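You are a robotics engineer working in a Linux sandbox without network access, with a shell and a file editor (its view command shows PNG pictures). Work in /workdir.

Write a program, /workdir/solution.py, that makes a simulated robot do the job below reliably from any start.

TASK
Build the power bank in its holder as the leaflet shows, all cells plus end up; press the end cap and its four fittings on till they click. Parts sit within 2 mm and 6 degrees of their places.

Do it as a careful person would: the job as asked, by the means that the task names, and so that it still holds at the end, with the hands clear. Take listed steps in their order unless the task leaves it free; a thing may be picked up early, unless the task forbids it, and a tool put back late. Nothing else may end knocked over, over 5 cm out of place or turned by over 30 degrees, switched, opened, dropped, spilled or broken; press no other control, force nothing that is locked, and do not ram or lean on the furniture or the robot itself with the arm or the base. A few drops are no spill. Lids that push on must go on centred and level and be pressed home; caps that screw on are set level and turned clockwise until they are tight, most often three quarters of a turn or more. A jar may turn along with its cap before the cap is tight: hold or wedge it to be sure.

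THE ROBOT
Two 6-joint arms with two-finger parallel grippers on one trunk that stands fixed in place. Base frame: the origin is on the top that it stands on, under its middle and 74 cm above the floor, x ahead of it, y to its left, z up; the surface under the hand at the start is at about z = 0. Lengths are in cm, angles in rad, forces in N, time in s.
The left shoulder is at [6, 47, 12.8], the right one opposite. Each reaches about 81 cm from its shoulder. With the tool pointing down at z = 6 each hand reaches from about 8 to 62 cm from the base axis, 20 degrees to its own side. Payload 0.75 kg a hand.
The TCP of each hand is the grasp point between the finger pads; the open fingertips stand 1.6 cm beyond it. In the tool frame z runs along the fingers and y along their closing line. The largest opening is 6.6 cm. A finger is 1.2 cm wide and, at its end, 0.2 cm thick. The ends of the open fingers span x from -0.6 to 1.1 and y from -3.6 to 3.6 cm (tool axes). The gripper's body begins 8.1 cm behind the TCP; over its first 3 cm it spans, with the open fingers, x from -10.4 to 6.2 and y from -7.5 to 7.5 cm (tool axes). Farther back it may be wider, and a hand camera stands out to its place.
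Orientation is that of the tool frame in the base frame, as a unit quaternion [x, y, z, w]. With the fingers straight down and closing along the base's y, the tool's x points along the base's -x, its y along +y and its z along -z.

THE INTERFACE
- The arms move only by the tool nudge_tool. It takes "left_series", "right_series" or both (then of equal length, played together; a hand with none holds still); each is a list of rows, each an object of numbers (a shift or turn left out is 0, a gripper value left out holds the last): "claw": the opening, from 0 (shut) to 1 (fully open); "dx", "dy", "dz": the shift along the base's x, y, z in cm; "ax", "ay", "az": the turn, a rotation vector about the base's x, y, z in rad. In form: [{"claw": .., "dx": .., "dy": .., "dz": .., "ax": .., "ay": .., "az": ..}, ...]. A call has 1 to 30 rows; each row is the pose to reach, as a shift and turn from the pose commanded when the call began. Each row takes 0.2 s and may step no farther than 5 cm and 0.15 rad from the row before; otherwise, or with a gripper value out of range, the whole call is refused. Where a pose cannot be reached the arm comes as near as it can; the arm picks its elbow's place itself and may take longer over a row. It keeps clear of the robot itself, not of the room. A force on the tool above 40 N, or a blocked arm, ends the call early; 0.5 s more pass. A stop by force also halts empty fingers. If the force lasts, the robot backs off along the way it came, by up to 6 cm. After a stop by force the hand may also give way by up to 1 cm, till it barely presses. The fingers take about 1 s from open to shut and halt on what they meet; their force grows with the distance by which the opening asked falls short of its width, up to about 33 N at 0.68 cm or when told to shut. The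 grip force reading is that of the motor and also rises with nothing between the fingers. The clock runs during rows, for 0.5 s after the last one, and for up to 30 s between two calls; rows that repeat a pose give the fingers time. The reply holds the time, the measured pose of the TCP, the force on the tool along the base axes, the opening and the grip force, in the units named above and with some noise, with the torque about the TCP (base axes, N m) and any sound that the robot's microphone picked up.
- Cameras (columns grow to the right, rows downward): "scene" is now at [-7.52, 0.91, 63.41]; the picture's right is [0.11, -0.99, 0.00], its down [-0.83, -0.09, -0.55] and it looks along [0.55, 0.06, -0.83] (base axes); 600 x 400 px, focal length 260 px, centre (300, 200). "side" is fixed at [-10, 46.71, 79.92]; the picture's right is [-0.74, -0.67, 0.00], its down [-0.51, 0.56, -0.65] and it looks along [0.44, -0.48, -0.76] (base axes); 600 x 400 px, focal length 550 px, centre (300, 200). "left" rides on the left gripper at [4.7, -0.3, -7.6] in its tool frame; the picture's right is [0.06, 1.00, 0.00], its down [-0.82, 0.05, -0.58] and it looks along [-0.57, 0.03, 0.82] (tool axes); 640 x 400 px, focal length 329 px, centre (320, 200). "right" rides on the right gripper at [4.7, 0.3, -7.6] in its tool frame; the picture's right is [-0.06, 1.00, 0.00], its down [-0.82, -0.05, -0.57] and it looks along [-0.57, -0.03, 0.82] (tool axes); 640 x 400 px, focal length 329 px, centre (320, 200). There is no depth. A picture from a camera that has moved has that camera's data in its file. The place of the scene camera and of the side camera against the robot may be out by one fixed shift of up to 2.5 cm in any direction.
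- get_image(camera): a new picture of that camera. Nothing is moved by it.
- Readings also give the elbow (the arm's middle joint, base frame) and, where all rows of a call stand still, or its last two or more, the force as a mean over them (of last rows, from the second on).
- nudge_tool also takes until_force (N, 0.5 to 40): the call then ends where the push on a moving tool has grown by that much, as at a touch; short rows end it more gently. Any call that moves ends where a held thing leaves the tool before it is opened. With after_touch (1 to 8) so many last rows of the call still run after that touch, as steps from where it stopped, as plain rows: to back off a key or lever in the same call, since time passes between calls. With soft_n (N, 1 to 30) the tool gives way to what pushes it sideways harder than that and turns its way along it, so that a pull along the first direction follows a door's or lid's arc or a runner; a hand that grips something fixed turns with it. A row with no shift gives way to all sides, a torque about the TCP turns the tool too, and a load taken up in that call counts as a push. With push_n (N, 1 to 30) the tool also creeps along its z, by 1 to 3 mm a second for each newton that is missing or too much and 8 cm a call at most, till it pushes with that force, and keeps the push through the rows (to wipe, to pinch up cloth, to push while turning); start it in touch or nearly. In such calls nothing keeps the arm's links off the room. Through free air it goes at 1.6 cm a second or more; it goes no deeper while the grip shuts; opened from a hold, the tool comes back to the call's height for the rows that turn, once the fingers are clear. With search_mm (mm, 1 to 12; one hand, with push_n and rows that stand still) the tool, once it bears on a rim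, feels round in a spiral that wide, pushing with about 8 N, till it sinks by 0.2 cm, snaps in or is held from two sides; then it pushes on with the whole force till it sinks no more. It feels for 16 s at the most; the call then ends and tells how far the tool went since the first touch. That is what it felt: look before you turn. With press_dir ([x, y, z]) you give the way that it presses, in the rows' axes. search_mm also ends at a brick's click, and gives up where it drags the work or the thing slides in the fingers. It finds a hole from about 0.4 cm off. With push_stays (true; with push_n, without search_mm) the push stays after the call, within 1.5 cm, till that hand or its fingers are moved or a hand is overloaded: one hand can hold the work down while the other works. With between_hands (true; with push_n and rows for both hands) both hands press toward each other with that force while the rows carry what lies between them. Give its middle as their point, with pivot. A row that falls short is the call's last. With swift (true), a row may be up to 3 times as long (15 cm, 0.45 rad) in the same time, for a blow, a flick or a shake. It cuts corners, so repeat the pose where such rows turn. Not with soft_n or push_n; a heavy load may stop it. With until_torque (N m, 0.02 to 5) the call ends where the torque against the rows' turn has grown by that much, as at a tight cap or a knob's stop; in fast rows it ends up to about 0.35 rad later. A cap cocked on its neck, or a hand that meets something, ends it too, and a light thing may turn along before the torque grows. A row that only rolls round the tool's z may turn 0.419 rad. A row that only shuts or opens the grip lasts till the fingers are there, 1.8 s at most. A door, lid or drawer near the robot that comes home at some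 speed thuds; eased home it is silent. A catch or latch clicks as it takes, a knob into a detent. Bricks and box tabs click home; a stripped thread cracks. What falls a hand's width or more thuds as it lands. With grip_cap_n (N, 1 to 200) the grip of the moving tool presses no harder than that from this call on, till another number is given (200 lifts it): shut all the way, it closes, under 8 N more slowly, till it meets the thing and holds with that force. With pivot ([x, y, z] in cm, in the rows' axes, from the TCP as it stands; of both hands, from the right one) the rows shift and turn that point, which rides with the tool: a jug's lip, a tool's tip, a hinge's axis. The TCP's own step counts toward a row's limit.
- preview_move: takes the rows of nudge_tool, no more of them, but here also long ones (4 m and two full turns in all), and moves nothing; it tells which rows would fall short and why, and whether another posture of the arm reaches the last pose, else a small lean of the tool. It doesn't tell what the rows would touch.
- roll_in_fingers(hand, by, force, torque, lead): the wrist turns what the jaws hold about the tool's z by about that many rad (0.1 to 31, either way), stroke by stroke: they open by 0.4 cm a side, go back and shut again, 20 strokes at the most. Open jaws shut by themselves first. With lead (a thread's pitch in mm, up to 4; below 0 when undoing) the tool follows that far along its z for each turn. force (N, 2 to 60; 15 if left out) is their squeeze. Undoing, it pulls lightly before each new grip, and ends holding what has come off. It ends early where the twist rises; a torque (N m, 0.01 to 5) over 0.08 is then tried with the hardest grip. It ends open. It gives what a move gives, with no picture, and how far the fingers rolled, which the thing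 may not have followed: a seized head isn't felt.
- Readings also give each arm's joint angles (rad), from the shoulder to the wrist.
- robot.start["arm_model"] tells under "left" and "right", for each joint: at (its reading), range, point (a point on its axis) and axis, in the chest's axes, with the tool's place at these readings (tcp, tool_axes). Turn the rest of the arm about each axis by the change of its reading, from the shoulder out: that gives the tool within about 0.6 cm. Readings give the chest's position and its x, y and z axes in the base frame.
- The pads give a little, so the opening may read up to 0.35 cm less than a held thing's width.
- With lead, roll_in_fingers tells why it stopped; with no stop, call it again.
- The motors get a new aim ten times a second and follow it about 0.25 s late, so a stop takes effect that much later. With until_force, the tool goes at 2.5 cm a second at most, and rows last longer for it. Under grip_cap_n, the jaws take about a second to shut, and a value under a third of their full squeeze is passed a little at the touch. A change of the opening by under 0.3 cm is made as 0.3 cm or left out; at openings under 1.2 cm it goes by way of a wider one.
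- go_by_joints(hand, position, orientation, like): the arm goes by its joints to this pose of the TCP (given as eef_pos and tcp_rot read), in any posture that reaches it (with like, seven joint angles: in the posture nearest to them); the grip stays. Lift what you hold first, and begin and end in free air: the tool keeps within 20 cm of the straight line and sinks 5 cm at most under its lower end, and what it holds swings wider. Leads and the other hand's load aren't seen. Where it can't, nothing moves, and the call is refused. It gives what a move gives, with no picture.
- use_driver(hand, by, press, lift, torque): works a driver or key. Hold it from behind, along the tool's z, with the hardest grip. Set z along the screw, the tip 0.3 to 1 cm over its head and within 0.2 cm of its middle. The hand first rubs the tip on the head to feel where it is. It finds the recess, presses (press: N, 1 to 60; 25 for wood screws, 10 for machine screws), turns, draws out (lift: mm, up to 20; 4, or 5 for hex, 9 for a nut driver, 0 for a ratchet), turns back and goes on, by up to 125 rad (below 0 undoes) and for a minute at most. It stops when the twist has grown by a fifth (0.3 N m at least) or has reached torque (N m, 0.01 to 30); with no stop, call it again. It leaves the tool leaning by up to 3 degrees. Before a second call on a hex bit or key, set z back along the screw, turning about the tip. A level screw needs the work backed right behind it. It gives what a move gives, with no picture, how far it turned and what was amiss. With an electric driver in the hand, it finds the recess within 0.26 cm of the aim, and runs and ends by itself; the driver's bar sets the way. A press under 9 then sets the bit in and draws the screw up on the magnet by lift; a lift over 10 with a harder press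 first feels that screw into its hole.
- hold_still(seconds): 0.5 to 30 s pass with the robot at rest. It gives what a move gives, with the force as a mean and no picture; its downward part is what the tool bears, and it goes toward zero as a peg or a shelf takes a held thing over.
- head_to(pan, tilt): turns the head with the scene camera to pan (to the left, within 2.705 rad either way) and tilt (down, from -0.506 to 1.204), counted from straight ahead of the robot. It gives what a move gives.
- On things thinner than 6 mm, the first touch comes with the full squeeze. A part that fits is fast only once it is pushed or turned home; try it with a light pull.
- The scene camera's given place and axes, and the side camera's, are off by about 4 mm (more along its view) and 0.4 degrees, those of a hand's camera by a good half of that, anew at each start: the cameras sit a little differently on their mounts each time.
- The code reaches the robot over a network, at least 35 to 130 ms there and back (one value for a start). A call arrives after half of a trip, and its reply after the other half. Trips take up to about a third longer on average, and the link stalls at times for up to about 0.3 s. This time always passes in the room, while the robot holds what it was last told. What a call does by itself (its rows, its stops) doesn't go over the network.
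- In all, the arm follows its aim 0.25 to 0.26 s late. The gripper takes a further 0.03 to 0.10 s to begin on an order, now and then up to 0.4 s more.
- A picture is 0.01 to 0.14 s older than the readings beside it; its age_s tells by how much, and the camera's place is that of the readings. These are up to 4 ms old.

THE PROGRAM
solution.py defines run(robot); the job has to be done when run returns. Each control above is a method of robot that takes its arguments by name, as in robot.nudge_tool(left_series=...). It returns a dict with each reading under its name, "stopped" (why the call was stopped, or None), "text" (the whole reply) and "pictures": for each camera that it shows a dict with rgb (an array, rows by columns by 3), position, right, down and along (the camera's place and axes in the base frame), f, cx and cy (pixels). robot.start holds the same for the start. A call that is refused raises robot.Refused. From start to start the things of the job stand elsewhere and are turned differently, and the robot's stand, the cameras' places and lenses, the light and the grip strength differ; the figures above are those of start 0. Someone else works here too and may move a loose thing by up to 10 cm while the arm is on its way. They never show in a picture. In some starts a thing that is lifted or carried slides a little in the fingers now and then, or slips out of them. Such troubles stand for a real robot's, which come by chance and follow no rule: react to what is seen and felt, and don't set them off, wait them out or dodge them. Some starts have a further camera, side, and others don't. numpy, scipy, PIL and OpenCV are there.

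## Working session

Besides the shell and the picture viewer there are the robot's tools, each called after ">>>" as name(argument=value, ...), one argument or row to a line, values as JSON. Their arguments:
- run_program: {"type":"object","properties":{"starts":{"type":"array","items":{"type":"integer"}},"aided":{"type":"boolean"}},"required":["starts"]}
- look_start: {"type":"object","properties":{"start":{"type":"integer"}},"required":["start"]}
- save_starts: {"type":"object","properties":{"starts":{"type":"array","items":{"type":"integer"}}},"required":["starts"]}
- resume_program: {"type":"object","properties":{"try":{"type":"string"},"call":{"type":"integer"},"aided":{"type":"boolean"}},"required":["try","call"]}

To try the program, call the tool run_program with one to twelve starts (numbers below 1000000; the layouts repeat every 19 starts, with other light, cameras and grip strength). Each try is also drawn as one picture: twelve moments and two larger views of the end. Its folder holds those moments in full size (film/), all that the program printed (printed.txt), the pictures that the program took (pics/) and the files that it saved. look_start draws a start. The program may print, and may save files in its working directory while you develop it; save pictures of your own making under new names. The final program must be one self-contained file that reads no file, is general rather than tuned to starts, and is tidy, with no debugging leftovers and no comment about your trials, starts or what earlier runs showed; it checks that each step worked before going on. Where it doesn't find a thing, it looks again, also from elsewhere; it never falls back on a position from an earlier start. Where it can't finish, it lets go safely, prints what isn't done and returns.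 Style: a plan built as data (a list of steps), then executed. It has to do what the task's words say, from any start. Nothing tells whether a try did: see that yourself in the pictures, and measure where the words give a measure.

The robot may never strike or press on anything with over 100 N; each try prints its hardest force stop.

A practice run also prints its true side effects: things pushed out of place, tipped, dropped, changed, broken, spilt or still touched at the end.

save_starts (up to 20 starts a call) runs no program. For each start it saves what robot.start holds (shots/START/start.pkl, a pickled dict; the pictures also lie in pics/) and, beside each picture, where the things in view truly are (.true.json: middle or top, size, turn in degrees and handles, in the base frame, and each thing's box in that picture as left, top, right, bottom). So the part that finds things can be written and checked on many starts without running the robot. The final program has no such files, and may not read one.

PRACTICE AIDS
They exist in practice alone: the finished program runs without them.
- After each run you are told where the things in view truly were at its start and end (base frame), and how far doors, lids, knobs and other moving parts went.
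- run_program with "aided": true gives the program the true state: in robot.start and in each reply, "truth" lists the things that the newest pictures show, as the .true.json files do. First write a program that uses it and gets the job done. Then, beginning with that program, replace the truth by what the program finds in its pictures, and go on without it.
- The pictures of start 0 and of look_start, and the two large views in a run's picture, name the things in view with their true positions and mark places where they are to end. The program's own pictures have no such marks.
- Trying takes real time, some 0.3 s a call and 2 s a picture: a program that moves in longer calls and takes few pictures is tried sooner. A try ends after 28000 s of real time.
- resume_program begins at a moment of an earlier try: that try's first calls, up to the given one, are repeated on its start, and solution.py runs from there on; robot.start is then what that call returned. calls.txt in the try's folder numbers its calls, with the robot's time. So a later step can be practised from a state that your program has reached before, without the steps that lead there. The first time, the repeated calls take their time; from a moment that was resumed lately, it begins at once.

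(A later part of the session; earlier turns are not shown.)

```bash
cd /workdir; grep -v "creep\|stops so far\|  grip\|locate.*\(mat\|rack\) agree" runs/032_start126/log.txt | cut -c1-170 | sed -n '1,/nowhere/p' | grep -v "^EXAMINE" | head -120 | cut -c1-150 | grep -v "locate.*\(sleeve\|base\|cap\|gauge\|board\|cover\|lens\|button\)" | tail -75
```

```text
  locate 406 cell agree 0.96 moved [-0.4 -0.2  0.3] mm [ 0.  -0.3  0. ] deg at [41.06 39.03  0.04] tilt 0.4
  locate 406 cell agree 0.95 moved [-0.   0.   0.2] mm [-0.  -0.1 -0. ] deg at [41.06 39.03  0.05] tilt 0.5
  locate 406 cell agree 0.96 moved [0.1 0.  0.2] mm [-0.1 -0.3 -0. ] deg at [41.07 39.03  0.02] tilt 0.3
  locate 409 cell agree 0.90 moved [0.  0.3 0.2] mm [-0.1 -0.1 -0. ] deg at [41.07 39.06  0.03] tilt 0.4
  POLES [404, 406, 409] tilt 0 [[6.85, 8.12, 14.49], [None, None, None]]
  jaws [-0.  -0.5  0.6] mm [-0.2  0.1 -0. ] deg w 1.69
  tips in part [4.59 4.77]
  UNUSED 424
  SINK 449 from [ 0.1 -0.1 23.4] mm [-0.8 -0.2  0.4] deg rests -0.18 owed 0.39 now [ 0.9 -1.5 -1.8] mm [-1.2 -0.3  0.4] deg
  jaws [-0.4  0.5  0.4] mm [ 0.2  0.2 -0. ] deg w 2.69
  locate 454 cell agree 0.79 moved [0.1 0.1 0.1] mm [ 0. -0.  0.] deg at [30.46  3.93  1.6 ] tilt 0.1
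  locate 456 cell agree 0.84 moved [0.  0.3 0.1] mm [-0. -0. -0.] deg at [30.46  3.96  1.62] tilt 0.1
  locate 456 cell agree 0.99 moved [0.5 0.2 0.2] mm [-0.  -0.4  0. ] deg at [30.51  3.98  1.64] tilt 0.5
RESULT cell True [0.2 0.4 0.1] mm [ 0.2 -0.4  0. ] deg
PRINT 456 forced doubt about the cell; trying again
 PICK 456 cell right [30.46  3.95  4.87] tilt 0 gap 1.4 tool z [ 0.    0.17 -0.98]
  locate 459 cell agree 1.00 moved [ 0.3 -1.9 -0.4] mm [ 0.  -0.2  0. ] deg at [30.5   3.76  1.58] tilt 0.3
  locate 461 cell agree 0.97 moved [-0.4  0.6 -0.8] mm [0.  0.2 0. ] deg at [30.46  3.82  1.51] tilt 0.1
  locate 461 cell agree 0.97 moved [-0.1  0.3 -0.3] mm [0.1 0.1 0. ] deg at [30.45  3.85  1.48] tilt 0.1
  locate 461 cell agree 0.97 moved [-0. -0. -0.] mm [ 0.  0. -0.] deg at [30.45  3.84  1.48] tilt 0.0
  locate 464 cell agree 0.97 moved [ 0.3 -0.4  0.1] mm [-0.  -0.1 -0. ] deg at [30.48  3.8   1.49] tilt 0.1
  POLES [459, 461, 464] tilt 0 [[7.66, 10.14, 13.63], [None, None, None]]
  jaws [-0.2 -0.1  0.3] mm [ 0.   0.2 -0.1] deg w 1.69
  tips in part [4.72 4.93]
  UNUSED 479
  SINK 497 from [ 0.1 -0.  22.5] mm [ 0.1 -0.4  0.5] deg rests -0.16 owed 0.38 now [ 0.3  1.2 -1.6] mm [ 1.1 -1.   0.7] deg
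  jaws [ 0.1 -1.8 -0.1] mm [-0.4  0.3 -0.1] deg w 2.69
  locate 502 cell agree 0.98 moved [-0.1  0.1 -0.1] mm [-0.  0. -0.] deg at [30.46  3.79  1.6 ] tilt 0.1
  locate 504 cell agree 0.95 moved [-0.1  0.7 -0.6] mm [ 0. -0. -0.] deg at [30.45  3.86  1.55] tilt 0.1
  locate 504 cell agree 0.97 moved [-0.   0.3 -0.2] mm [0.1 0.  0. ] deg at [30.45  3.89  1.53] tilt 0.2
RESULT cell True [-0.4  0.1 -0.2] mm [0.1 0.1 0. ] deg
SAVED s5.pkl call 504
STEP 6 spacer 504 time 443 cpu 7
 PICK 504 spacer left [39.83 23.87  1.04] tilt 0 gap 1.4 tool z [ 0.   -0.1  -0.99]
  locate 507 spacer agree 0.88 moved [-0.4 -0.8  0.4] mm [-0.4 -0.  -0.2] deg at [39.8  23.79  0.4 ] tilt 0.3
  locate 509 spacer agree 0.90 moved [-0.4  0.5  0.8] mm [ 0.2 -0.2 -0. ] deg at [39.75 23.85  0.48] tilt 0.2
  locate 509 spacer agree 0.89 moved [0.1 0.1 0.2] mm [ 0.1 -0.7  0. ] deg at [39.76 23.86  0.5 ] tilt 0.8
  locate 509 spacer agree 0.90 moved [0.2 0.9 1.3] mm [-0.3 -0.  -0. ] deg at [39.75 23.82  0.43] tilt 0.3
  locate 512 spacer agree 0.93 moved [0.2 0.5 0.5] mm [ 0.1 -0.1  0. ] deg at [39.77 23.87  0.48] tilt 0.2
  jaws [0.3 0.2 0.1] mm [ 0.1 -0.1  0. ] deg w 2.31
  tips in part [0.27 0.37]
  SINK 539 from [-0.1  0.1  9.6] mm [-0.1  0.3  0.2] deg rests -0.21 owed 0.35 now [ 0.6 -0.5 -2.1] mm [-0.9 -0.1  0.2] deg
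  jaws [-0.4 -0.   0. ] mm [0.1 0.1 0.2] deg w 3.3
  locate 544 spacer agree 0.94 moved [-0.2  0.3 -0.8] mm [ 0.  -0.   0.2] deg at [30.47 -1.2   7.36] tilt 0.1
  locate 546 spacer agree 0.93 moved [-0.2  0.1  0.2] mm [-0.   0.  -0.1] deg at [30.45 -1.19  7.38] tilt 0.1
  locate 546 spacer agree 0.95 moved [-0. -0. -0.] mm [-0.1  0.4  0. ] deg at [30.44 -1.2   7.37] tilt 0.3
RESULT spacer True [ 0.  -0.1 -0.1] mm [-0.4 -0.1  0. ] deg
PRINT 546 forced doubt about the spacer; trying again
 PICK 546 spacer right [30.45 -1.19  8.06] tilt 0 gap 1.4 tool z [ 0.    0.1  -0.99]
  locate 549 spacer agree 0.97 moved [-0.1 -0.7 -0.9] mm [-0.1  0.1  0.2] deg at [30.44 -1.26  7.29] tilt 0.1
  locate 551 spacer agree 0.93 moved [0.3 0.2 0.1] mm [ 0.2 -0.  -0.1] deg at [30.47 -1.24  7.29] tilt 0.1
  locate 551 spacer agree 0.92 moved [ 0. -0.  0.] mm [ 0.  -0.1  0. ] deg at [30.47 -1.24  7.29] tilt 0.2
  locate 551 spacer agree 0.93 moved [-0.  -0.1  0.1] mm [ 0.1 -0.  -0. ] deg at [30.47 -1.24  7.29] tilt 0.1
  locate 554 spacer agree 0.93 moved [ 0.1 -0.1 -0.2] mm [ 0.1 -0.  -0. ] deg at [30.47 -1.25  7.28] tilt 0.1
  jaws [ 0.3  0.2 -0.1] mm [ 0.1 -0.1  0.1] deg w 2.31
  tips in part [0.19 0.31]
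  SINK 581 from [-0.3 -0.1  8.9] mm [ 0.1 -0.   0. ] deg rests -0.16 owed 0.37 now [ 0.2  1.  -1.6] mm [ 0.6 -0.1  0.2] deg
  jaws [ 0.1 -1.2 -1.2] mm [-0.2  0.2  0. ] deg w 3.3
  locate 586 spacer agree 0.96 moved [-0.2  1.  -1.2] mm [-0.   0.   0.2] deg at [30.47 -1.26  7.28] tilt 0.1
  locate 588 spacer agree 0.94 moved [-0.1 -0.   0.2] mm [0. 0. 0.] deg at [30.46 -1.27  7.3 ] tilt 0.1
  locate 588 spacer agree 0.93 moved [-0.  -0.   0.1] mm [-0.   0.1  0. ] deg at [30.46 -1.27  7.31] tilt 0.1
RESULT spacer True [0.2 0.1 0. ] mm [-0.1 -0.   0. ] deg
SAVED s6.pkl call 588
STEP 7 contact strip 588 time 539 cpu 19
 PICK 588 contact strip left [45.8  23.88  1.2 ] tilt 0 gap 1.4 tool z [-0.   -0.11 -0.99]
  locate 591 contact strip agree 0.98 moved [-0.  -0.   0.5] mm [-0.3 -0.1  0.1] deg at [45.8  23.88  1.12] tilt 0.4
  locate 593 contact strip agree 0.88 moved [-0.5  0.3  0.6] mm [ 0.3 -0.1 -0.1] deg at [45.75 23.91  1.18] tilt 0.3
  locate 593 contact strip agree 0.83 moved [0.1 0.2 0.6] mm [ 0.1 -2.6 -0. ] deg at [45.77 23.93  1.25] tilt 2.9
  locate 593 contact strip agree 0.90 moved [0.3 1.1 1.2] mm [-0.3  0.   0.1] deg at [45.75 23.89  1.12] tilt 0.3
  locate 596 contact strip agree 0.87 moved [0.2 0.3 0.6] mm [ 0.2 -0.  -0. ] deg at [45.77 23.92  1.18] tilt 0.0
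  jaws [-0.   0.1  0. ] mm [-0.  0. -0.] deg w 0.98
  tips in part [-0.07  0.04]
  locate 606 spacer agree 0.81 moved [-0.  -0.1  0.1] mm [0. 0. 0.] deg at [30.45 -1.25  7.31] tilt 0.1
  locate 608 spacer agree 0.84 moved [0.3 0.2 0.1] mm [ 0.  -0.  -0.1] deg at [30.48 -1.24  7.32] tilt 0.1
  locate 611 spacer agree 0.80 moved [ 0. -0. -0.] mm [ 0. -0.  0.] deg at [30.48 -1.24  7.32] tilt 0.1
```

```bash
cd /workdir && ls && wc -l src/*.py && grep -v "creep\|locate\|stops so far" runs/032_start126/log.txt | cut -c1-190 | tail -70
```

```text
dev
keep
pics
runs
shots
solution.py
src
start0
v
  116 src/10_geom.py
  110 src/20_solid.py
  135 src/30_parts.py
  259 src/40_fit.py
   49 src/45_hand.py
  234 src/50_arm.py
  101 src/55_space.py
  172 src/60_bench.py
  328 src/70_find.py
  431 src/80_skills.py
   25 src/90_plan.py
   14 src/95_run.py
 1974 total
EXAMINE [ 20.  -25.5   1. ] right [2429, 2431]
EXAMINE [ 29.  -25.5   1. ] right [2433, 2435]
EXAMINE [ 56.  -25.5   1. ] right [2437, 2439]
EXAMINE [  2. -17.   1.] right [2442, 2444]
EXAMINE [ 11. -17.   1.] right [2446, 2448]
EXAMINE [ 20. -17.   1.] right [2450, 2452]
EXAMINE [ 29. -17.   1.] right [2454, 2456]
EXAMINE [ 47. -17.   1.] right [2458, 2460]
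EXAMINE [ 56. -17.   1.] right [2462, 2464]
EXAMINE [ 2.  -8.5  1. ] right [2466, 2468]
EXAMINE [11.  -8.5  1. ] right [2470, 2472]
EXAMINE [20.  -8.5  1. ] right [2474, 2476]
EXAMINE [29.  -8.5  1. ] right [2478, 2480]
EXAMINE [38.  -8.5  1. ] right [2482, 2484]
EXAMINE [56.  -8.5  1. ] right [2486, 2488]
EXAMINE [2. 0. 1.] left [2492, 2494]
EXAMINE [20.  0.  1.] left [2496, 2498]
EXAMINE [29.  0.  1.] left [2500, 2502]
EXAMINE [38.  0.  1.] left [2504, 2506]
EXAMINE [56.  0.  1.] left [2508, 2510]
EXAMINE [2.  8.5 1. ] left [2512, 2514]
EXAMINE [11.   8.5  1. ] left [2516, 2518]
EXAMINE [20.   8.5  1. ] left [2520, 2522]
EXAMINE [56.   8.5  1. ] left [2524, 2526]
EXAMINE [ 2. 17.  1.] left [2528, 2530]
EXAMINE [11. 17.  1.] left [2532, 2534]
EXAMINE [20. 17.  1.] left [2536, 2538]
EXAMINE [29. 17.  1.] left [2540, 2542]
EXAMINE [38. 17.  1.] left [2544, 2546]
EXAMINE [47. 17.  1.] left [2548, 2550]
EXAMINE [56. 17.  1.] left [2552, 2554]
EXAMINE [ 2.  25.5  1. ] left [2557, 2559]
EXAMINE [11.  25.5  1. ] left [2561, 2563]
EXAMINE [20.  25.5  1. ] left [2565, 2567]
EXAMINE [38.  25.5  1. ] left [2569, 2571]
EXAMINE [47.  25.5  1. ] left [2573, 2575]
EXAMINE [56.  25.5  1. ] left [2577, 2579]
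EXAMINE [29. 34.  1.] left [2581, 2583]
EXAMINE [38. 34.  1.] left [2585, 2587]
EXAMINE [56. 34.  1.] left [2589, 2591]
EXAMINE [29.  42.5  1. ] left [2593, 2595]
EXAMINE [38.  42.5  1. ] left [2597, 2599]
EXAMINE [47.  42.5  1. ] left [2601, 2603]
EXAMINE [56.  42.5  1. ] left [2605, 2607]
PRINT 2607 the contact strip is nowhere to be seen; trying again
Traceback (most recent call last):
  File "solution.py", line 2147, in _
    try: r=old(self,step)
           ~~~^^^^^^^^^^^
  File "solution.py", line 1949, in do
    raise Trouble('too many tries have failed')
<run_path>.Trouble: too many tries have failed

Traceback (most recent call last):
  File "solution.py", line 2164, in run
    for step in PLAN[s.get('step',-1)+1:LAST]: b.do(step)
                                               ~~~~^^^^^^
  File "solution.py", line 2085, in <lambda>
    new=lambda *a,**k: f(old,*a,**k)
                       ~^^^^^^^^^^^^
  File "solution.py", line 2150, in _
    raise e if isinstance(e,Trouble) else Trouble('CRASH %r'%e)
  File "solution.py", line 2147, in _
    try: r=old(self,step)
           ~~~^^^^^^^^^^^
  File "solution.py", line 1949, in do
    raise Trouble('too many tries have failed')
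<run_path>.Trouble: too many tries have failed

PRINT 2607 failed too many tries have failed
```

```bash
cd /workdir && cat src/80_skills.py src/90_plan.py src/95_run.py
```

```text
# ---------------------------------------------------------------- picking and placing

PAD = np.array([0.42, 0.0, 1.1])  # where the fingers bear on a thing, in the tool's frame
TIPS = Fingers.RIM[1:3]
LOOKS = (-3.5, 2.5, 9.0), (-2.5, -2.0, 6.5)  # where a thing lies in the tool's frame while it is looked at
SECOND_LOOKS = (-7.0, -3.5, 7.0), (0.0, 3.0, 7.0)
# how far beside its measured place a part is aimed at each attempt
MISSES = 0.06 * np.array([(0, 0), (0, 0), (0, 0), (1, 0), (-1, 0), (0, 1), (0, -1),
                          (2, 0), (-2, 0), (1, 1.5), (-1, -1.5), (1, -1.5), (-1, 1.5)])


def grasp(tip, heading, lean):
    """The tool's pose in the frame of an upright part that it grips with the fingertips at that height."""
    rot = tool_pose((0, 0, 0), heading, lean)
    tips, pad = apply(rot, TIPS), apply(rot, PAD)
    return pose((-pad[0], -pad[1], tip - tips[:, 2].min())) @ rot


def upright(T):
    """The tool's pose T with its fingers pointing nearly straight down."""
    heading = np.arctan2(-T[0, 1], T[1, 1])
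    lean = np.arcsin(T[:2, 2] @ (np.cos(heading), np.sin(heading)))
    return tool_pose(T[:3, 3], heading, np.clip(lean, -6 * DEG, 26 * DEG))


@dataclass
class Move:
    """How a thing is carried: `hold` is the tool's pose in the thing's frame, `turn` the thing's pose in that of
    its goal, `span` its width between the fingers and `gap` how much wider they open."""
    arm: Arm
    thing: Thing
    hold: np.ndarray
    turn: np.ndarray
    span: float
    gap: float = 1.4

    def tool_for(self, goal):
        return goal @ self.turn @ inv(self.arm.grip)


class Builder(Finder):
    """Carries out the steps.  The more `tries` of a step have failed, the more its choices are left to chance;
    an arm that has `balked` in it is chosen less."""

    def __init__(self, robot, wanted):
        super().__init__(robot, wanted)
        self.move, self.tries, self.balked, self.chance = None, 0, [], np.random.default_rng(0)

    def support(self, step):
        return [thing for kind in step.on for thing in self.all(kind) if thing.built]

    def goal(self, step):
        return self.support(step)[0].T @ shift(*step.at)

    def rate(self, move):
        """How good a way to pick the thing up this is; sets the gap of the fingers."""
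        arm, T = move.arm, move.thing.T @ move.hold
        q = arm.chain.posture(T)
        if q is None or arm.chain.posture(raised(T, 3.5)) is None:
            return -np.inf
        scores = {}
        for gap in (1.4, 0.7):
            space = room(arm, q, move.span + gap, self.others(move.thing, *self.all(MAT)))
            scores[gap] = min(space, 0.8) * 3 + gap if space > -0.12 else -np.inf
        move.gap = max(scores, key=scores.get)
        comfort = 3 * min(q[2], 0.9) - 0.5 * abs(q[5] + 0.3) - 2 * max(q[4] - 1.9, 0)
        chance = self.chance.normal() * 0.3 * max(self.tries - 1, 0)
        return scores[move.gap] + comfort - move.span - 1.5 * self.balked.count(arm) + chance

    def placing_moves(self, thing, goal):
        """The ways to bring an upright thing to the goal, each with a bonus for how well it suits the goal."""
        kind = thing.kind
        tip = max(kind.tip, 0.06) if thing.pos[2] < 0.65 else kind.tip
        for arm, (rank, lean) in product(self.arms, enumerate(kind.leans)):
            away = 0.0 if goal[:3, 0] @ (goal[:3, 3] - arm.chain.shoulder) > 0 else np.pi
            at_goal = goal @ grasp(tip, away, lean * DEG)
            q = arm.chain.posture(raised(at_goal, 4.5))
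            if q is not None and arm.chain.posture(at_goal) is not None:
                for angle in np.arange(kind.turns or 12) * 2 * np.pi / (kind.turns or 12):
                    move = Move(arm, thing, grasp(tip, away + angle, lean * DEG), spin(EZ, -angle), kind.size[1])
                    yield move, 4 * min(q[2], 0.9) - 0.4 * rank

    def shifting_moves(self, thing, righting):
        """The ways to put a thing elsewhere, each with a bonus for a steep hand.  `righting` turns it upright, or on
        its side if it is upside down; otherwise it is put down as it lies."""
        kind, up = thing.kind, thing.T[2, :3]
        if kind.turns or abs(up[2]) > 0.95:
            axes = [spin(EZ, angle)[:3, 0] for angle in np.arange(0, 360, 90 if kind.turns else 45) * DEG]
        else:
            axes = [unit(np.cross(EZ, up)) * sign for sign in (1, -1)]
        askew = [thing.T[:2, :3].T @ way for way in disc(1, n=12)] * (max(kind.size) < 2.1 and not righting)
        height = min(kind.tip + 0.4, kind.size[2] - 0.2)
        if kind is CELL and up[2] < -0.7:
            height = kind.size[2] - height
        elif kind is CELL and up[2] < 0.7 and not righting:
            height = kind.size[2] / 2
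        for k, axis in enumerate(map(unit, axes + askew)):
            span = np.ptp(kind.corners @ axis)
            if abs(axis @ up) > 0.25 or span > 5:
                continue
            if not righting:
                rests = [pose(rot=thing.T[:3, :3])]
            else:
                rests = [np.eye(4)] if up[2] > -0.35 else [spin(axis, sign * np.pi / 2) for sign in (1, -1)]
            across, point = thing.T[:3, :3] @ axis, apply(thing.T, (0, 0, height))
            heading = np.arctan2(-across[0], across[1])
            for rest, lean in product(map(kind.resting, rests), range(-60, 61, 15)):
                hold = inv(thing.T) @ facing(tool_pose((0, 0, 0), heading, lean * DEG), point, PAD)
                steepness = [-(T @ hold)[2, 2] for T in (thing.T, rest)]
                if min(steepness) > 0.45:
                    tips = [apply(T @ hold, TIPS)[:, 2].min() - apply(T, kind.corners)[:, 2].min()
                            for T in (thing.T, rest)]
                    hold = hold @ shift(z=min(0, *[(tip - 0.08) / steep for tip, steep in zip(tips, steepness)]))
                    for arm in self.arms:
                        yield Move(arm, thing, hold, rest, span), 6 * min(steepness) - 3 * (k >= len(axes))

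    def ranked(self, moves):
        """Those of the moves that can be made, the best first."""
        rated = [(self.rate(move) + bonus, move) for move, bonus in moves]
        return [move for score, move in sorted(rated, key=lambda pair: -pair[0]) if score > -np.inf]

    def leads_on(self, thing, T, goal):
        """Whether the thing could be taken on toward the goal from pose T, and from a little to either side."""
        before, able, stands = thing.T, True, tilt_of(T) < 0.3
        for side in (-1.5, 1.5):
            thing.T = shift(y=side) @ T
            moves = self.placing_moves(thing, goal) if stands else self.shifting_moves(thing, True)
            able = able and any(self.rate(move) > -np.inf and (stands or list(islice(self.spots(move, goal), 1)))
                                for move, _ in moves)
        thing.T = before
        return able

    def spots(self, move, goal):
        """Free places on the bare table where the hand can set the thing down, the handiest for the goal first."""
        arm, thing, hold = move.arm, move.thing, move.turn @ move.hold
        points = lattice(np.arange(2, 50, 3.0), np.arange(-39, 46, 3.0), [0], 0)[:, :3]
        points = points[in_work_area(points)]
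        radius = np.hypot(*apply(move.turn, thing.kind.corners)[:, :2].T).max()
        for other in self.others(thing):
            points = points[other.distance(points) > radius + {MAT: 1.5, HOLDER: 10}.get(other.kind, 5)]
        reach = {a: np.hypot(*(points - a.chain.shoulder)[:, :2].T) for a in self.arms}
        onward = [reach[way.arm] for way, _ in self.placing_moves(thing, goal)] or [reach[arm]]
        cost = np.linalg.norm(points - thing.pos, axis=1) + 2 * np.abs(reach[arm] - 36)
        cost += 6 * np.maximum(np.min(onward, axis=0) - 52, 0)
        for point, angle in product(points[np.argsort(cost)][:25], (0, -45, 45, -90, 90, -135, 135, 180)):
            spot = flat(*point, arm.bearing(point) - np.arctan2(-hold[0, 1], hold[1, 1]) + angle * DEG)
            q = arm.chain.posture(spot @ hold)
            if (q is not None and arm.chain.usable(q, 0.2) and arm.chain.posture(raised(spot @ hold, 5)) is not None
                    and room(arm, q, arm.full, self.others(thing), table=False) > 1.5
                    and room(arm, q, move.span, []) > -0.12):
                yield spot

    def rearrange(self, thing, goal):
        """Sets the thing down on a free spot from where it can be taken on.  Tells whether there was a way to."""
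        if thing.kind is CELL and abs(thing.T[2, 2]) < 0.7:
            self.look_at_end(thing)
        for righting, choosy in ((True, True), (True, False), (False, True))[::1 + (tilt_of(thing.T) < 0.3)]:
            for move in self.ranked(self.shifting_moves(thing, righting))[:10]:
                for spot in self.spots(move, goal):
                    if not choosy or self.leads_on(thing, spot @ move.turn, goal):
                        self.pick(move)
                        self.set_down(move, spot)
                        return True
        return False

    def set_down(self, move, goal):
        """Lowers the held thing onto the table at `goal` and lets go."""
        arm = move.arm
        self.travel(arm, raised(move.tool_for(goal), 2.5))
        heights = (1.7, 1.1, 0.6) if self.check_grip(arm, arm.view()) else (2.2,)
        T, foot = move.tool_for(goal), apply(arm.grip @ inv(move.turn), (0, 0, 0))
        self.lower(arm, T, foot, heights, 1.0, 0.3, 0)
        arm.send([(0, 0, self.sink(arm, T, foot, 0, patience=1)[1], 0, 0, 0)])
        move.thing.T = flat(*apply(arm.T, foot)[:2], 0, yaw_of(goal)) @ move.turn
        self.release(move, 1.6)

    @staticmethod
    def lower(arm, T, point, heights, across, along, radius):
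        """Comes down in steps to the last height over T, and starts anew until all that lies within `radius` of
        the point is off by less than `across` sideways and `along` in height."""
        for attempt in range(5):
            if attempt:
                arm.follow(arm.line(raised(T, heights[0] + 0.9), 0.6))
                arm.follow(arm.line(raised(T, heights[0] + 0.4), 0.6))
            error = arm.error(T, point)
            if -error[2] < heights[0] - 1:
                raise NoWay('the %s hand does not rise' % arm.side)
            for k, height in enumerate(heights):
                askew = max(abs(error[5]) * radius / 0.02, np.linalg.norm(error[3:]) / (0.55 * DEG)) > 1
                turning = k == 0 or askew and k < len(heights) - 1
                error = arm.steer(raised(T, height), point, turning, 1 if k < 2 else 0.7)
            if max((np.hypot(*error[:2]) + radius * abs(error[5])) / across, abs(error[2]) / along) < 1 + 0.2 * attempt:
                return

    @staticmethod
    def sink(arm, T, point, depth, patience=2):
        """Goes down toward T till the point gets no lower.  Returns how high over T it rests, and how far the
        aim has gone on beyond that."""
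        error, stalls, owed = arm.error(T, point), 0, 0.0
        height = -error[2]
        while stalls < patience and height > -0.35:
            guided = not stalls and 0.9 < height < depth - 0.6
            stride = 0.5 if guided else 0.2
            askew = guided and height > 2 and np.linalg.norm(error[3:]) > 0.8 * DEG
            error = arm.steer(raised(T, height - stride), point, askew, 0.5)
            height -= stride + error[2]
            stalls, owed = (stalls + 1, owed - error[2]) if -error[2] > 0.7 * stride else (0, max(-error[2], 0))
        return height, owed

    def pick(self, move):
        """Measures the thing on the way down to it, grips it, lifts it and sees that it is held."""
        self.move, arm, thing, views = move, move.arm, move.thing, []
        gone = Trouble('the %s is not where it was' % thing.kind.name, thing)
        for seen_at in LOOKS:
            T = thing.T @ move.hold
            views.append(self.look_at(arm, upright(T), apply(T, PAD), seen_at))
            if self.locate(views, [thing], (0.5, 0.5, 0.1), (1, 1, 6), slide=25 * (len(views) == 1)) < 0.5:
                raise gone
        if self.settle(views, thing, 0.2) < (0.75 if thing.kind.tumbles and not self.tries else 0.5):
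            raise gone
        T = thing.T @ move.hold
        self.travel(arm, raised(T, 3.4), move.span + move.gap, rest=0)
        arm.follow(arm.line(raised(T, 2.3), 0.6), rest=1)
        views.append(arm.view())
        self.locate(views, [thing], (0.3, 0.3, 0.06), (0.5, 0.5, 3))
        if Edges(views[-1], thing, self.things).agreement() < 0.4:
            raise gone
        axis = thing.T[:3, 2]
        if thing.kind is CELL and self.read_poles(thing, views) and thing.T[:3, 2] @ axis < 0:
            raise Trouble('the cell is the other way round')
        self.lower(arm, thing.T @ move.hold, PAD, (1.7, 1.0, 0.45, 0), 0.16, 0.05 + 0.04 * thing.kind.size[2], 1.0)
        arm.relax()
        arm.jaws(0)
        if abs(arm.width - move.span + 0.15) > 0.4:
            self.release(move, move.gap)
            raise Trouble('the fingers missed the %s' % thing.kind.name, thing)
        grip = inv(arm.T) @ thing.T
        grip[1, 3] -= apply(grip, apply(move.hold, PAD) * (1, 0, 1))[1]
        arm.held, arm.grip, arm.settled = thing, grip, grip
        arm.follow(arm.line(raised(arm.T, 4.0), 0.8), rest=2)
        self.watch_grip(arm)

    def watch_grip(self, arm):
        """A picture, in which the held thing has been measured."""
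        view = arm.view()
        if not self.check_grip(arm, view):
            raise Trouble('the %s has slipped in the fingers' % arm.held.kind.name, arm.held)
        return view

    def check_grip(self, arm, view):
        """Measures how the thing sits in the fingers.  One picture tells little about its range, so it is taken to
        sit as before or to have slid mostly downward.  Tells whether the thing was found there."""
        thing, about, camera = arm.held, arm.T @ pose(PAD), view.T
        before, ray = arm.T @ arm.settled, unit(apply(about, (0, 0, 0)) - view.pos)
        unsure = spread(0, 0) + block_diag(np.outer(ray, ray) * (0.4 / thing.kind.size[0]) ** 2, np.zeros((3, 3)))

        def fit(T, cm, deg):
            thing.T, slide = T, Free([thing], T @ inv(before) @ about, spread(cm, (0.4, deg, 0.4)))
            slide.x = log6(inv(about) @ slide.about)
            edges = refine([(view, thing)], [slide, Free([view], pose(view.pos), unsure)], self.things, (6, 4, 3, 2))
            agreement, view.T = edges[0].agreement(), camera
            return agreement, thing.T, slide.x[:3]

        agreement, T, slid = fit(before, (0.05, 0.02, 0.07), 2.5)
        if np.linalg.norm(slid) > 0.08:
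            agreement, T, _ = fit(T, (0.08, 0.02, 0.3) if slid[2] > 0 else (0.12, 0.02, 0.07), 3)
        if agreement < 0.75:
            thing.T = before
            xs, zs, tilts = np.arange(-1.05, 1.1, 0.15), np.arange(-0.3, 1.7, 0.15), np.arange(-20, 21, 2) * DEG
            poses = motions(about, xs, 0, zs, 0, tilts, 0) @ before
            likely = best_few(Edges(view, thing, self.things), poses, 2.5, 5)
            fits = [fit(guess, (0.12, 0.02, 0.4), 5) for guess in likely]
            fits = [(agreement + 0.08, T, slid), *[found for found in fits if found[2][2] > -0.35]]
            agreement, T, _ = max(fits, key=lambda found: found[0])
        if agreement < 0.5 or arm.width < 0.3:
            thing.T = before
            return False
        thing.T, arm.grip = T, inv(arm.T) @ T
        if np.linalg.norm(apply(T, thing.outline()) - apply(before, thing.outline()), axis=1).max() > 0.2:
            arm.settled = arm.grip
        return True

    @staticmethod
    def correct_range(arm, lower):
        """Takes the held thing to be that much lower than it was thought, on the same line of sight."""
        ray = arm.held.middle - apply(arm.T, arm.mount[:3, 3])
        arm.held.T = pose(ray * lower / -ray[2]) @ arm.held.T
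        arm.grip = arm.settled = inv(arm.T) @ arm.held.T

    def aim(self, move, step):
        """Measures the held thing against its place from both sides and from right above.  Returns the tool's goal."""
        arm, support, views = move.arm, self.support(step), []
        top = max(t.pos[2] + t.kind.size[2] for t in self.things if t.built)
        clear = max(top - self.goal(step)[2, 3] + 1.2, step.depth + 2.0)
        aside = 3.2 + 0.025 * step.kind.size[0] * step.kind.size[2]

        def measure():
            self.track(views, self.watch_grip(arm), support, (0.1, 0.1, 0.04), (0.05, 0.05, 0.4))

        for back, side in ((4.0, aside), (2.0, -aside)):
            T = move.tool_for(self.goal(step))
            options = [raised(pose(unit(T[:3, 0] * (1, 1, 0)) * (back + more) + T[:3, 1] * side * part) @ T, clear)
                       for more, part in ((0, 1), (2, 1), (2, 0.6))]
            load = apply(arm.grip, arm.held.outline())
            T = next((T for T in options if self.fits(arm, T, arm.width, load=load) > 0.8), None)
            if T is not None:
                self.travel(arm, T)
                measure()
        T = move.tool_for(self.goal(step) @ shift(x=step.beside))
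        self.travel(arm, raised(T, clear), rest=0)
        arm.follow(arm.line(raised(T, step.depth + 2.0), 0.7), rest=1)
        measure()
        if not views:
            raise Trouble('the place for the %s cannot be seen' % step.kind.name)
        return move.tool_for(self.goal(step))

    def insert(self, move, step):
        """Brings the held thing down to its seat, again and again if it lands on the rim.  A part that clicks is
        pressed home, unless the fingertips would be propped on the rim before that."""
        arm, kind = move.arm, step.kind
        radius, small = kind.size[0] / 2 if kind.turns else 0, kind.size[0] < 3
        for miss in MISSES:
            T = pose(self.goal(step)[:3, :2] @ miss) @ self.aim(move, step)
            foot, arm.clicked = arm.grip[:3, 3], False
            self.lower(arm, raised(T, step.depth), foot, (1.4, 1.0, 0.7, 0.45, 0.2), 0.06, 0.25, radius)
            height, owed = self.sink(arm, T, foot, step.depth)
            propped = step.depth - apply(inv(arm.grip), TIPS)[:, 2].min() if step.click and small else 0
            if step.click and height < 0.78 * step.depth and propped < 0.02:
                arm.press()
            arm.send([(0, 0, owed, 0, 0, 0)])
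            seated = max(min(0.6 * step.depth, 2.5 * step.play), min(propped + 0.08, step.depth - 0.1))
            if arm.clicked or height < seated:
                return
            if small and abs(height - step.depth) < 0.5:
                self.correct_range(arm, 0.7 * (height - step.depth + 0.03))
            arm.follow(arm.line(raised(T, step.depth + 2.2), 0.6))
        raise Trouble('the %s does not go in' % kind.name)

    def push_home(self, move, step):
        """Presses with the fingertips on top of a part that sits in its place."""
        arm, size = move.arm, step.kind.size
        heading = np.arctan2(-move.hold[0, 1], move.hold[1, 1])
        T = move.thing.T @ grasp(size[2] - 0.1, heading, 0)
        if arm.chain.posture(raised(T, 2.5)) is None:
            T = move.thing.T @ grasp(size[2] - 0.1, heading, np.arccos(-move.hold[2, 2]))
        self.travel(arm, raised(T, 2.5), max(size[1] - 1.2, 0))
        self.lower(arm, T, PAD, (1.6, 1.1, 0.6), 0.12, 0.25, 0)
        owed = self.sink(arm, T, PAD, 0)[1]
        arm.press()
        arm.send([(0, 0, owed, 0, 0, 0)])
        arm.follow(arm.line(raised(T, 3.0), 0.8))

    @staticmethod
    def release(move, gap):
        arm = move.arm
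        arm.held = None
        arm.jaws(move.span + gap)
        arm.follow(arm.line(raised(arm.T, 3.0), 0.8))

    def inspect(self, move, step):
        """Looks whether the thing sits at its place, in doubt from further sides.  One that has yet to click may
        stand proud of it."""
        thing, support, views = move.thing, self.support(step), []
        for count, seen_at in enumerate(LOOKS + SECOND_LOOKS, 1):
            thing.T = self.goal(step) @ move.turn
            T = thing.T @ move.hold
            view = self.look_at(move.arm, T, apply(T, PAD), seen_at)
            self.track(views, view, [thing, *support], 0.1, (0.05, 0.05, 0.4))
            if count < len(LOOKS):
                continue
            agreement = self.locate(views or [view], [thing], 0.2, 3)
            self.locate(views or [view], support, 0.05, (0.05, 0.05, 0.3))
            goal = self.goal(step) @ move.turn
            off = thing.middle - apply(goal, (0, 0, thing.kind.size[2] / 2))
            off = np.linalg.norm(off - EZ * np.clip(off[2], -0.1, 0.5 * step.depth * step.click))
            right = agreement > 0.55 and off < step.play and np.linalg.norm(gap6(goal, thing.T)[3:]) < 3.5 * DEG
            if right or step.click and move.arm.clicked:
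                thing.T = goal
                return
        raise Trouble('the %s does not sit right' % thing.kind.name, None if agreement > 0.55 else thing)

    def fetch(self, step):
        """Picks up a part for the step, after standing one up or bringing it nearer if need be.  One that lies
        amiss at the goal goes first."""
        loose, goal = [thing for thing in self.all(step.kind) if not thing.built], self.goal(step)
        loose = [thing for thing in loose if np.linalg.norm(thing.middle[:2] - goal[:2, 3]) < 3] or loose
        for _ in range(5):
            for move in self.ranked(way for t in loose if tilt_of(t.T) < 0.3 for way in self.placing_moves(t, goal)):
                self.pick(move)
                return move
            if not any(self.rearrange(thing, goal) for thing in sorted(loose, key=lambda thing: -thing.T[2, 2])):
                break
        raise Trouble('there is no way to grip the %s' % step.kind.name)

    def empty_hands(self):
        """Puts down whatever is still in the fingers."""
        for arm in self.arms:
            if arm.held and arm.width > 0.3:
                arm.follow(arm.line(raised(arm.T, 3.0), 0.8))
                spots = list(islice(self.spots(self.move, self.one(BASE).T), max(4 * self.tries - 3, 1)))
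                if not spots:
                    raise Trouble('there is no room to put the %s down' % arm.held.kind.name)
                self.set_down(self.move, spots[-1])
            arm.held = None

    def do(self, step):
        """Carries out one step of the plan, and tries again when it goes wrong.  Tells whether a click that was
        due has been heard."""
        lost, self.balked = [], []
        for self.tries in range(8):
            try:
                self.empty_hands()
                places = [np.r_[thing.middle[:2], 1.0] for thing in lost]
                self.things, lost = self.others(*lost), []
                self.search(places)
                move = self.fetch(step)
                self.insert(move, step)
                self.release(move, 0.8)
                self.inspect(move, step)
                for _ in range(3):
                    if step.click and not move.arm.clicked:
                        self.push_home(move, step)
                        self.inspect(move, step)
                move.thing.T, move.thing.built = self.goal(step), True
                return move.arm.clicked or not step.click
            except Trouble as trouble:
                print('%s; trying again' % trouble)
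                self.balked += [self.move.arm] if isinstance(trouble, NoWay) and self.move else []
                dropped = [arm.held for arm in self.arms if arm.width <= 0.3]
                lost = [thing for thing in self.things if thing in (*lost, trouble.lost, *dropped)]
        raise Trouble('too many tries have failed')
# ---------------------------------------------------------------- the plan

@dataclass
class Step:
    """A part goes to `at` in the frame of the first of the parts `on`, guided over the last `depth` of its way down.
    It comes down `beside` that place while a neighbour is in the way, and may end off by `play`."""
    kind: Kind
    on: tuple
    at: tuple
    depth: float
    click: bool = False
    beside: float = 0.0
    play: float = 0.18


PLAN = [*[Step(CELL, (BASE,), (x, 0, 0.4), 2.0, beside=-0.4, play=0.35) for x in BORES[::-1]],
        Step(SPACER, (BASE, CELL), (0, 0, 6.25), 0.7, play=0.22),
        Step(STRIP, (SPACER,), (0, 0, 0.84), 0.55),
        Step(BOARD, (SPACER, STRIP), (0, 0, 1.1), 0.3),
        Step(GAUGE, (BOARD,), (WINDOW, 0, 0.16), 0.25, play=0.13),
        Step(SLEEVE, (SPACER, BOARD, GAUGE), (0, 0, -5.0), 6.4, play=0.25),
        Step(CAP, (SLEEVE,), (0, 0, 6.95), 0.4, True),
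        Step(RED, (CAP,), (BUTTON, 0, 0.47), 0.55, True),
        Step(YELLOW, (CAP,), (LENS, 0, 0.47), 0.55, True),
        *[Step(COVER, (CAP,), (x, 0, 0.47), 0.55, True) for x in PORTS]]
def run(robot):
    builder, done = Builder(robot, Counter(step.kind for step in PLAN)), 0
    try:
        builder.find_fixtures()
        for step in PLAN:
            if not builder.do(step):
                print('The %s sits in its place, but it has not been heard to click.' % step.kind.name)
            done += 1
        print('The power bank is built.')
    except (Trouble, robot.Refused) as trouble:
        print('Stopped: %s.  Not done: %s.' % (trouble, ', '.join(step.kind.name for step in PLAN[done:])))
    for finish in (builder.empty_hands, *[partial(builder.park, arm) for arm in builder.arms]):
        with suppress(Trouble, robot.Refused):
            finish()
```

```bash
cd /workdir && grep -v "creep\|locate\|stops so far\|EXAMINE" runs/032_start126/log.txt | cut -c1-200 | head -90
```

```text
STEP 5 cell 371 time 314 cpu 1
  POLES [374] tilt 91 [[None], [1.01]]
 PICK 374 cell left [37.27 36.59  1.1 ] tilt 91 gap 1.4 tool z [-0.01 -0.71 -0.71]
  POLES [376, 378, 381] tilt 90 [[None, None, None], [None, None, None]]
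  jaws [ 0.1  0.  -0. ] mm [ 0.  -0.  -0.1] deg w 1.68
  grip 389 True agree 0.78 moved [-0.2  0.1 -0.3] mm [ 0.1  1.4 -0.1] deg w 1.68
  tips in part [4.4  5.17]
 SETDOWN 389 cell [41. 39.  0.]
  grip 392 True agree 0.79 moved [-0.1 -0.1 -0.2] mm [-0.  -2.4  0.1] deg w 1.68
  SINK 399 from [ 0.6 -0.6  5.6] mm [ 0.2 -0.9 -0.5] deg rests 0.02 owed 0.24 now [ 1.2 -0.3  0.2] mm [-0.1 -1.1 -0.3] deg
  jaws [ 0.1 -0.1  0.2] mm [ 0.1 -0.2 -0.2] deg w 3.49
 PICK 402 cell left [41.12 38.96  3.25] tilt 0 gap 1.4 tool z [ 0.15 -0.08 -0.98]
  POLES [404, 406, 409] tilt 0 [[6.85, 8.12, 14.49], [None, None, None]]
  jaws [-0.  -0.5  0.6] mm [-0.2  0.1 -0. ] deg w 1.69
  grip 417 True agree 1.00 moved [-0.3  0.  -0.3] mm [-0. -0. -0.] deg w 1.69
  tips in part [4.59 4.77]
  grip 419 True agree 0.81 moved [ 0.1 -0.1 -0. ] mm [ 0.1 -0.4 -0. ] deg w 1.69
  grip 421 True agree 0.66 moved [ 0.1  0.1 -0. ] mm [-0.1 -0.1  0. ] deg w 1.69
  grip 424 True agree 0.28 moved [ 0.2 -0.   0. ] mm [ 0.  -0.4 -0. ] deg w 1.69
  UNUSED 424
  SINK 449 from [ 0.1 -0.1 23.4] mm [-0.8 -0.2  0.4] deg rests -0.18 owed 0.39 now [ 0.9 -1.5 -1.8] mm [-1.2 -0.3  0.4] deg
  jaws [-0.4  0.5  0.4] mm [ 0.2  0.2 -0. ] deg w 2.69
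RESULT cell True [0.2 0.4 0.1] mm [ 0.2 -0.4  0. ] deg
PRINT 456 forced doubt about the cell; trying again
 PICK 456 cell right [30.46  3.95  4.87] tilt 0 gap 1.4 tool z [ 0.    0.17 -0.98]
  POLES [459, 461, 464] tilt 0 [[7.66, 10.14, 13.63], [None, None, None]]
  jaws [-0.2 -0.1  0.3] mm [ 0.   0.2 -0.1] deg w 1.69
  grip 472 True agree 1.00 moved [-0.  -0.  -0.1] mm [ 0.4  1.5 -0.1] deg w 1.69
  tips in part [4.72 4.93]
  grip 474 True agree 1.00 moved [-0.1 -0.  -0.1] mm [ 0.1 -1.8 -0. ] deg w 1.69
  grip 476 True agree 0.99 moved [-0.1 -0.  -0. ] mm [-0.1  0.2  0. ] deg w 1.69
  grip 479 True agree 1.00 moved [0. 0. 0.] mm [ 0.   0.4 -0. ] deg w 1.69
  UNUSED 479
  SINK 497 from [ 0.1 -0.  22.5] mm [ 0.1 -0.4  0.5] deg rests -0.16 owed 0.38 now [ 0.3  1.2 -1.6] mm [ 1.1 -1.   0.7] deg
  jaws [ 0.1 -1.8 -0.1] mm [-0.4  0.3 -0.1] deg w 2.69
RESULT cell True [-0.4  0.1 -0.2] mm [0.1 0.1 0. ] deg
SAVED s5.pkl call 504
STEP 6 spacer 504 time 443 cpu 7
 PICK 504 spacer left [39.83 23.87  1.04] tilt 0 gap 1.4 tool z [ 0.   -0.1  -0.99]
  jaws [0.3 0.2 0.1] mm [ 0.1 -0.1  0. ] deg w 2.31
  grip 520 True agree 0.92 moved [-0.1  0.1  0.3] mm [ 0.1 -0.5 -0.1] deg w 2.31
  tips in part [0.27 0.37]
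  grip 522 True agree 0.90 moved [ 0.1 -0.1  0.2] mm [ 0.2 -0.1 -0. ] deg w 2.31
  grip 524 True agree 0.91 moved [-0.   0.   0.1] mm [-0. -0.  0.] deg w 2.31
  grip 527 True agree 0.88 moved [-0.3  0.   0.5] mm [ 0.  -0.1  0.1] deg w 2.31
  SINK 539 from [-0.1  0.1  9.6] mm [-0.1  0.3  0.2] deg rests -0.21 owed 0.35 now [ 0.6 -0.5 -2.1] mm [-0.9 -0.1  0.2] deg
  jaws [-0.4 -0.   0. ] mm [0.1 0.1 0.2] deg w 3.3
RESULT spacer True [ 0.  -0.1 -0.1] mm [-0.4 -0.1  0. ] deg
PRINT 546 forced doubt about the spacer; trying again
 PICK 546 spacer right [30.45 -1.19  8.06] tilt 0 gap 1.4 tool z [ 0.    0.1  -0.99]
  jaws [ 0.3  0.2 -0.1] mm [ 0.1 -0.1  0.1] deg w 2.31
  grip 562 True agree 0.81 moved [-0.  -0.1 -0.1] mm [-0.  -0.2 -0. ] deg w 2.31
  tips in part [0.19 0.31]
  grip 564 True agree 0.91 moved [-0.   0.1 -0. ] mm [-0.1 -0.  -0.1] deg w 2.31
  grip 566 True agree 0.95 moved [ 0.  -0.  -0.2] mm [0.1 0.1 0.1] deg w 2.31
  grip 569 True agree 0.85 moved [-0.1 -0.   0.2] mm [-0.  0. -0.] deg w 2.31
  SINK 581 from [-0.3 -0.1  8.9] mm [ 0.1 -0.   0. ] deg rests -0.16 owed 0.37 now [ 0.2  1.  -1.6] mm [ 0.6 -0.1  0.2] deg
  jaws [ 0.1 -1.2 -1.2] mm [-0.2  0.2  0. ] deg w 3.3
RESULT spacer True [0.2 0.1 0. ] mm [-0.1 -0.   0. ] deg
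SAVED s6.pkl call 588
STEP 7 contact strip 588 time 539 cpu 19
 PICK 588 contact strip left [45.8  23.88  1.2 ] tilt 0 gap 1.4 tool z [-0.   -0.11 -0.99]
  jaws [-0.   0.1  0. ] mm [-0.  0. -0.] deg w 0.98
  grip 604 True agree 1.00 moved [-0.2  0.1  0.6] mm [ 0.  -0.6  0.1] deg w 0.98
  tips in part [-0.07  0.04]
  grip 606 True agree 0.88 moved [ 0.1 -0.1 -0.1] mm [ 0.   0.1 -0.1] deg w 0.98
  grip 608 True agree 0.99 moved [-0.   0.1  0.1] mm [-0.  -0.1  0.1] deg w 0.98
  grip 611 True agree 0.97 moved [ 0.   0.  -0.1] mm [-0.   0.1 -0. ] deg w 0.98
  SINK 629 from [0.2 0.2 8. ] mm [-0.3 -0.5  0. ] deg rests 0.13 owed 0.41 now [ 0.5 -1.   1.3] mm [-0.7 -0.8  0. ] deg
  jaws [-0.3 -0.2  0.3] mm [-0.2  0.2 -0. ] deg w 1.97
RESULT contact strip True [ 0.1 -0.  -0.5] mm [-0.8  0.1 -0.1] deg
PRINT 636 forced doubt about the contact strip; trying again
 PICK 636 contact strip right [30.45 -1.31  8.35] tilt 0 gap 1.4 tool z [ 0.  0. -1.]
  jaws [-0.2  0.   0.1] mm [-0.2  0.  -0.3] deg w 2.3
  jaws [-0.3  0.3 -0.2] mm [0.2 0.2 0. ] deg w 2.51
PRINT 652 the fingers missed the contact strip; trying again
OVERVIEW 658
PRINT 968 the contact strip is nowhere to be seen; trying again
OVERVIEW 970
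  FOUND sleeve [ 46.84 -15.53   3.87] z 0.32 tilt 0 yaw -64 ['0.52', '0.92']
  FOUND end cap [ 38.07 -21.17   1.59] z 1.09 tilt 0 yaw -90 ['1.00', '0.00']
  FOUND yellow lens [23.77 -8.73  0.9 ] z 0.32 tilt 0 yaw -6 ['0.94', '1.00']
  FOUND port cover [23.46 -3.62  0.84] z 0.32 tilt 0 yaw -73 ['0.83', '1.00']
  FOUND board [39.94  7.8   1.44] z 1.04 tilt 0 yaw -88 ['0.45', '0.76']
  FOUND gauge [45.93  7.87  1.33] z 1.03 tilt 0 yaw -88 ['0.74', '0.95']
  FOUND red button [ 9.82 -1.25  0.59] z 0.01 tilt 0 yaw -6 ['0.84', '1.00']
  FOUND port cover [ 24.45 -20.29   0.82] z 0.30 tilt 0 yaw -74 ['0.84', '1.00']
PRINT 1295 the contact strip is nowhere to be seen; trying again
OVERVIEW 1297
  FOUND sleeve [ 46.89 -15.45   3.91] z 0.36 tilt 0 yaw -64 ['0.59', '0.87']
```

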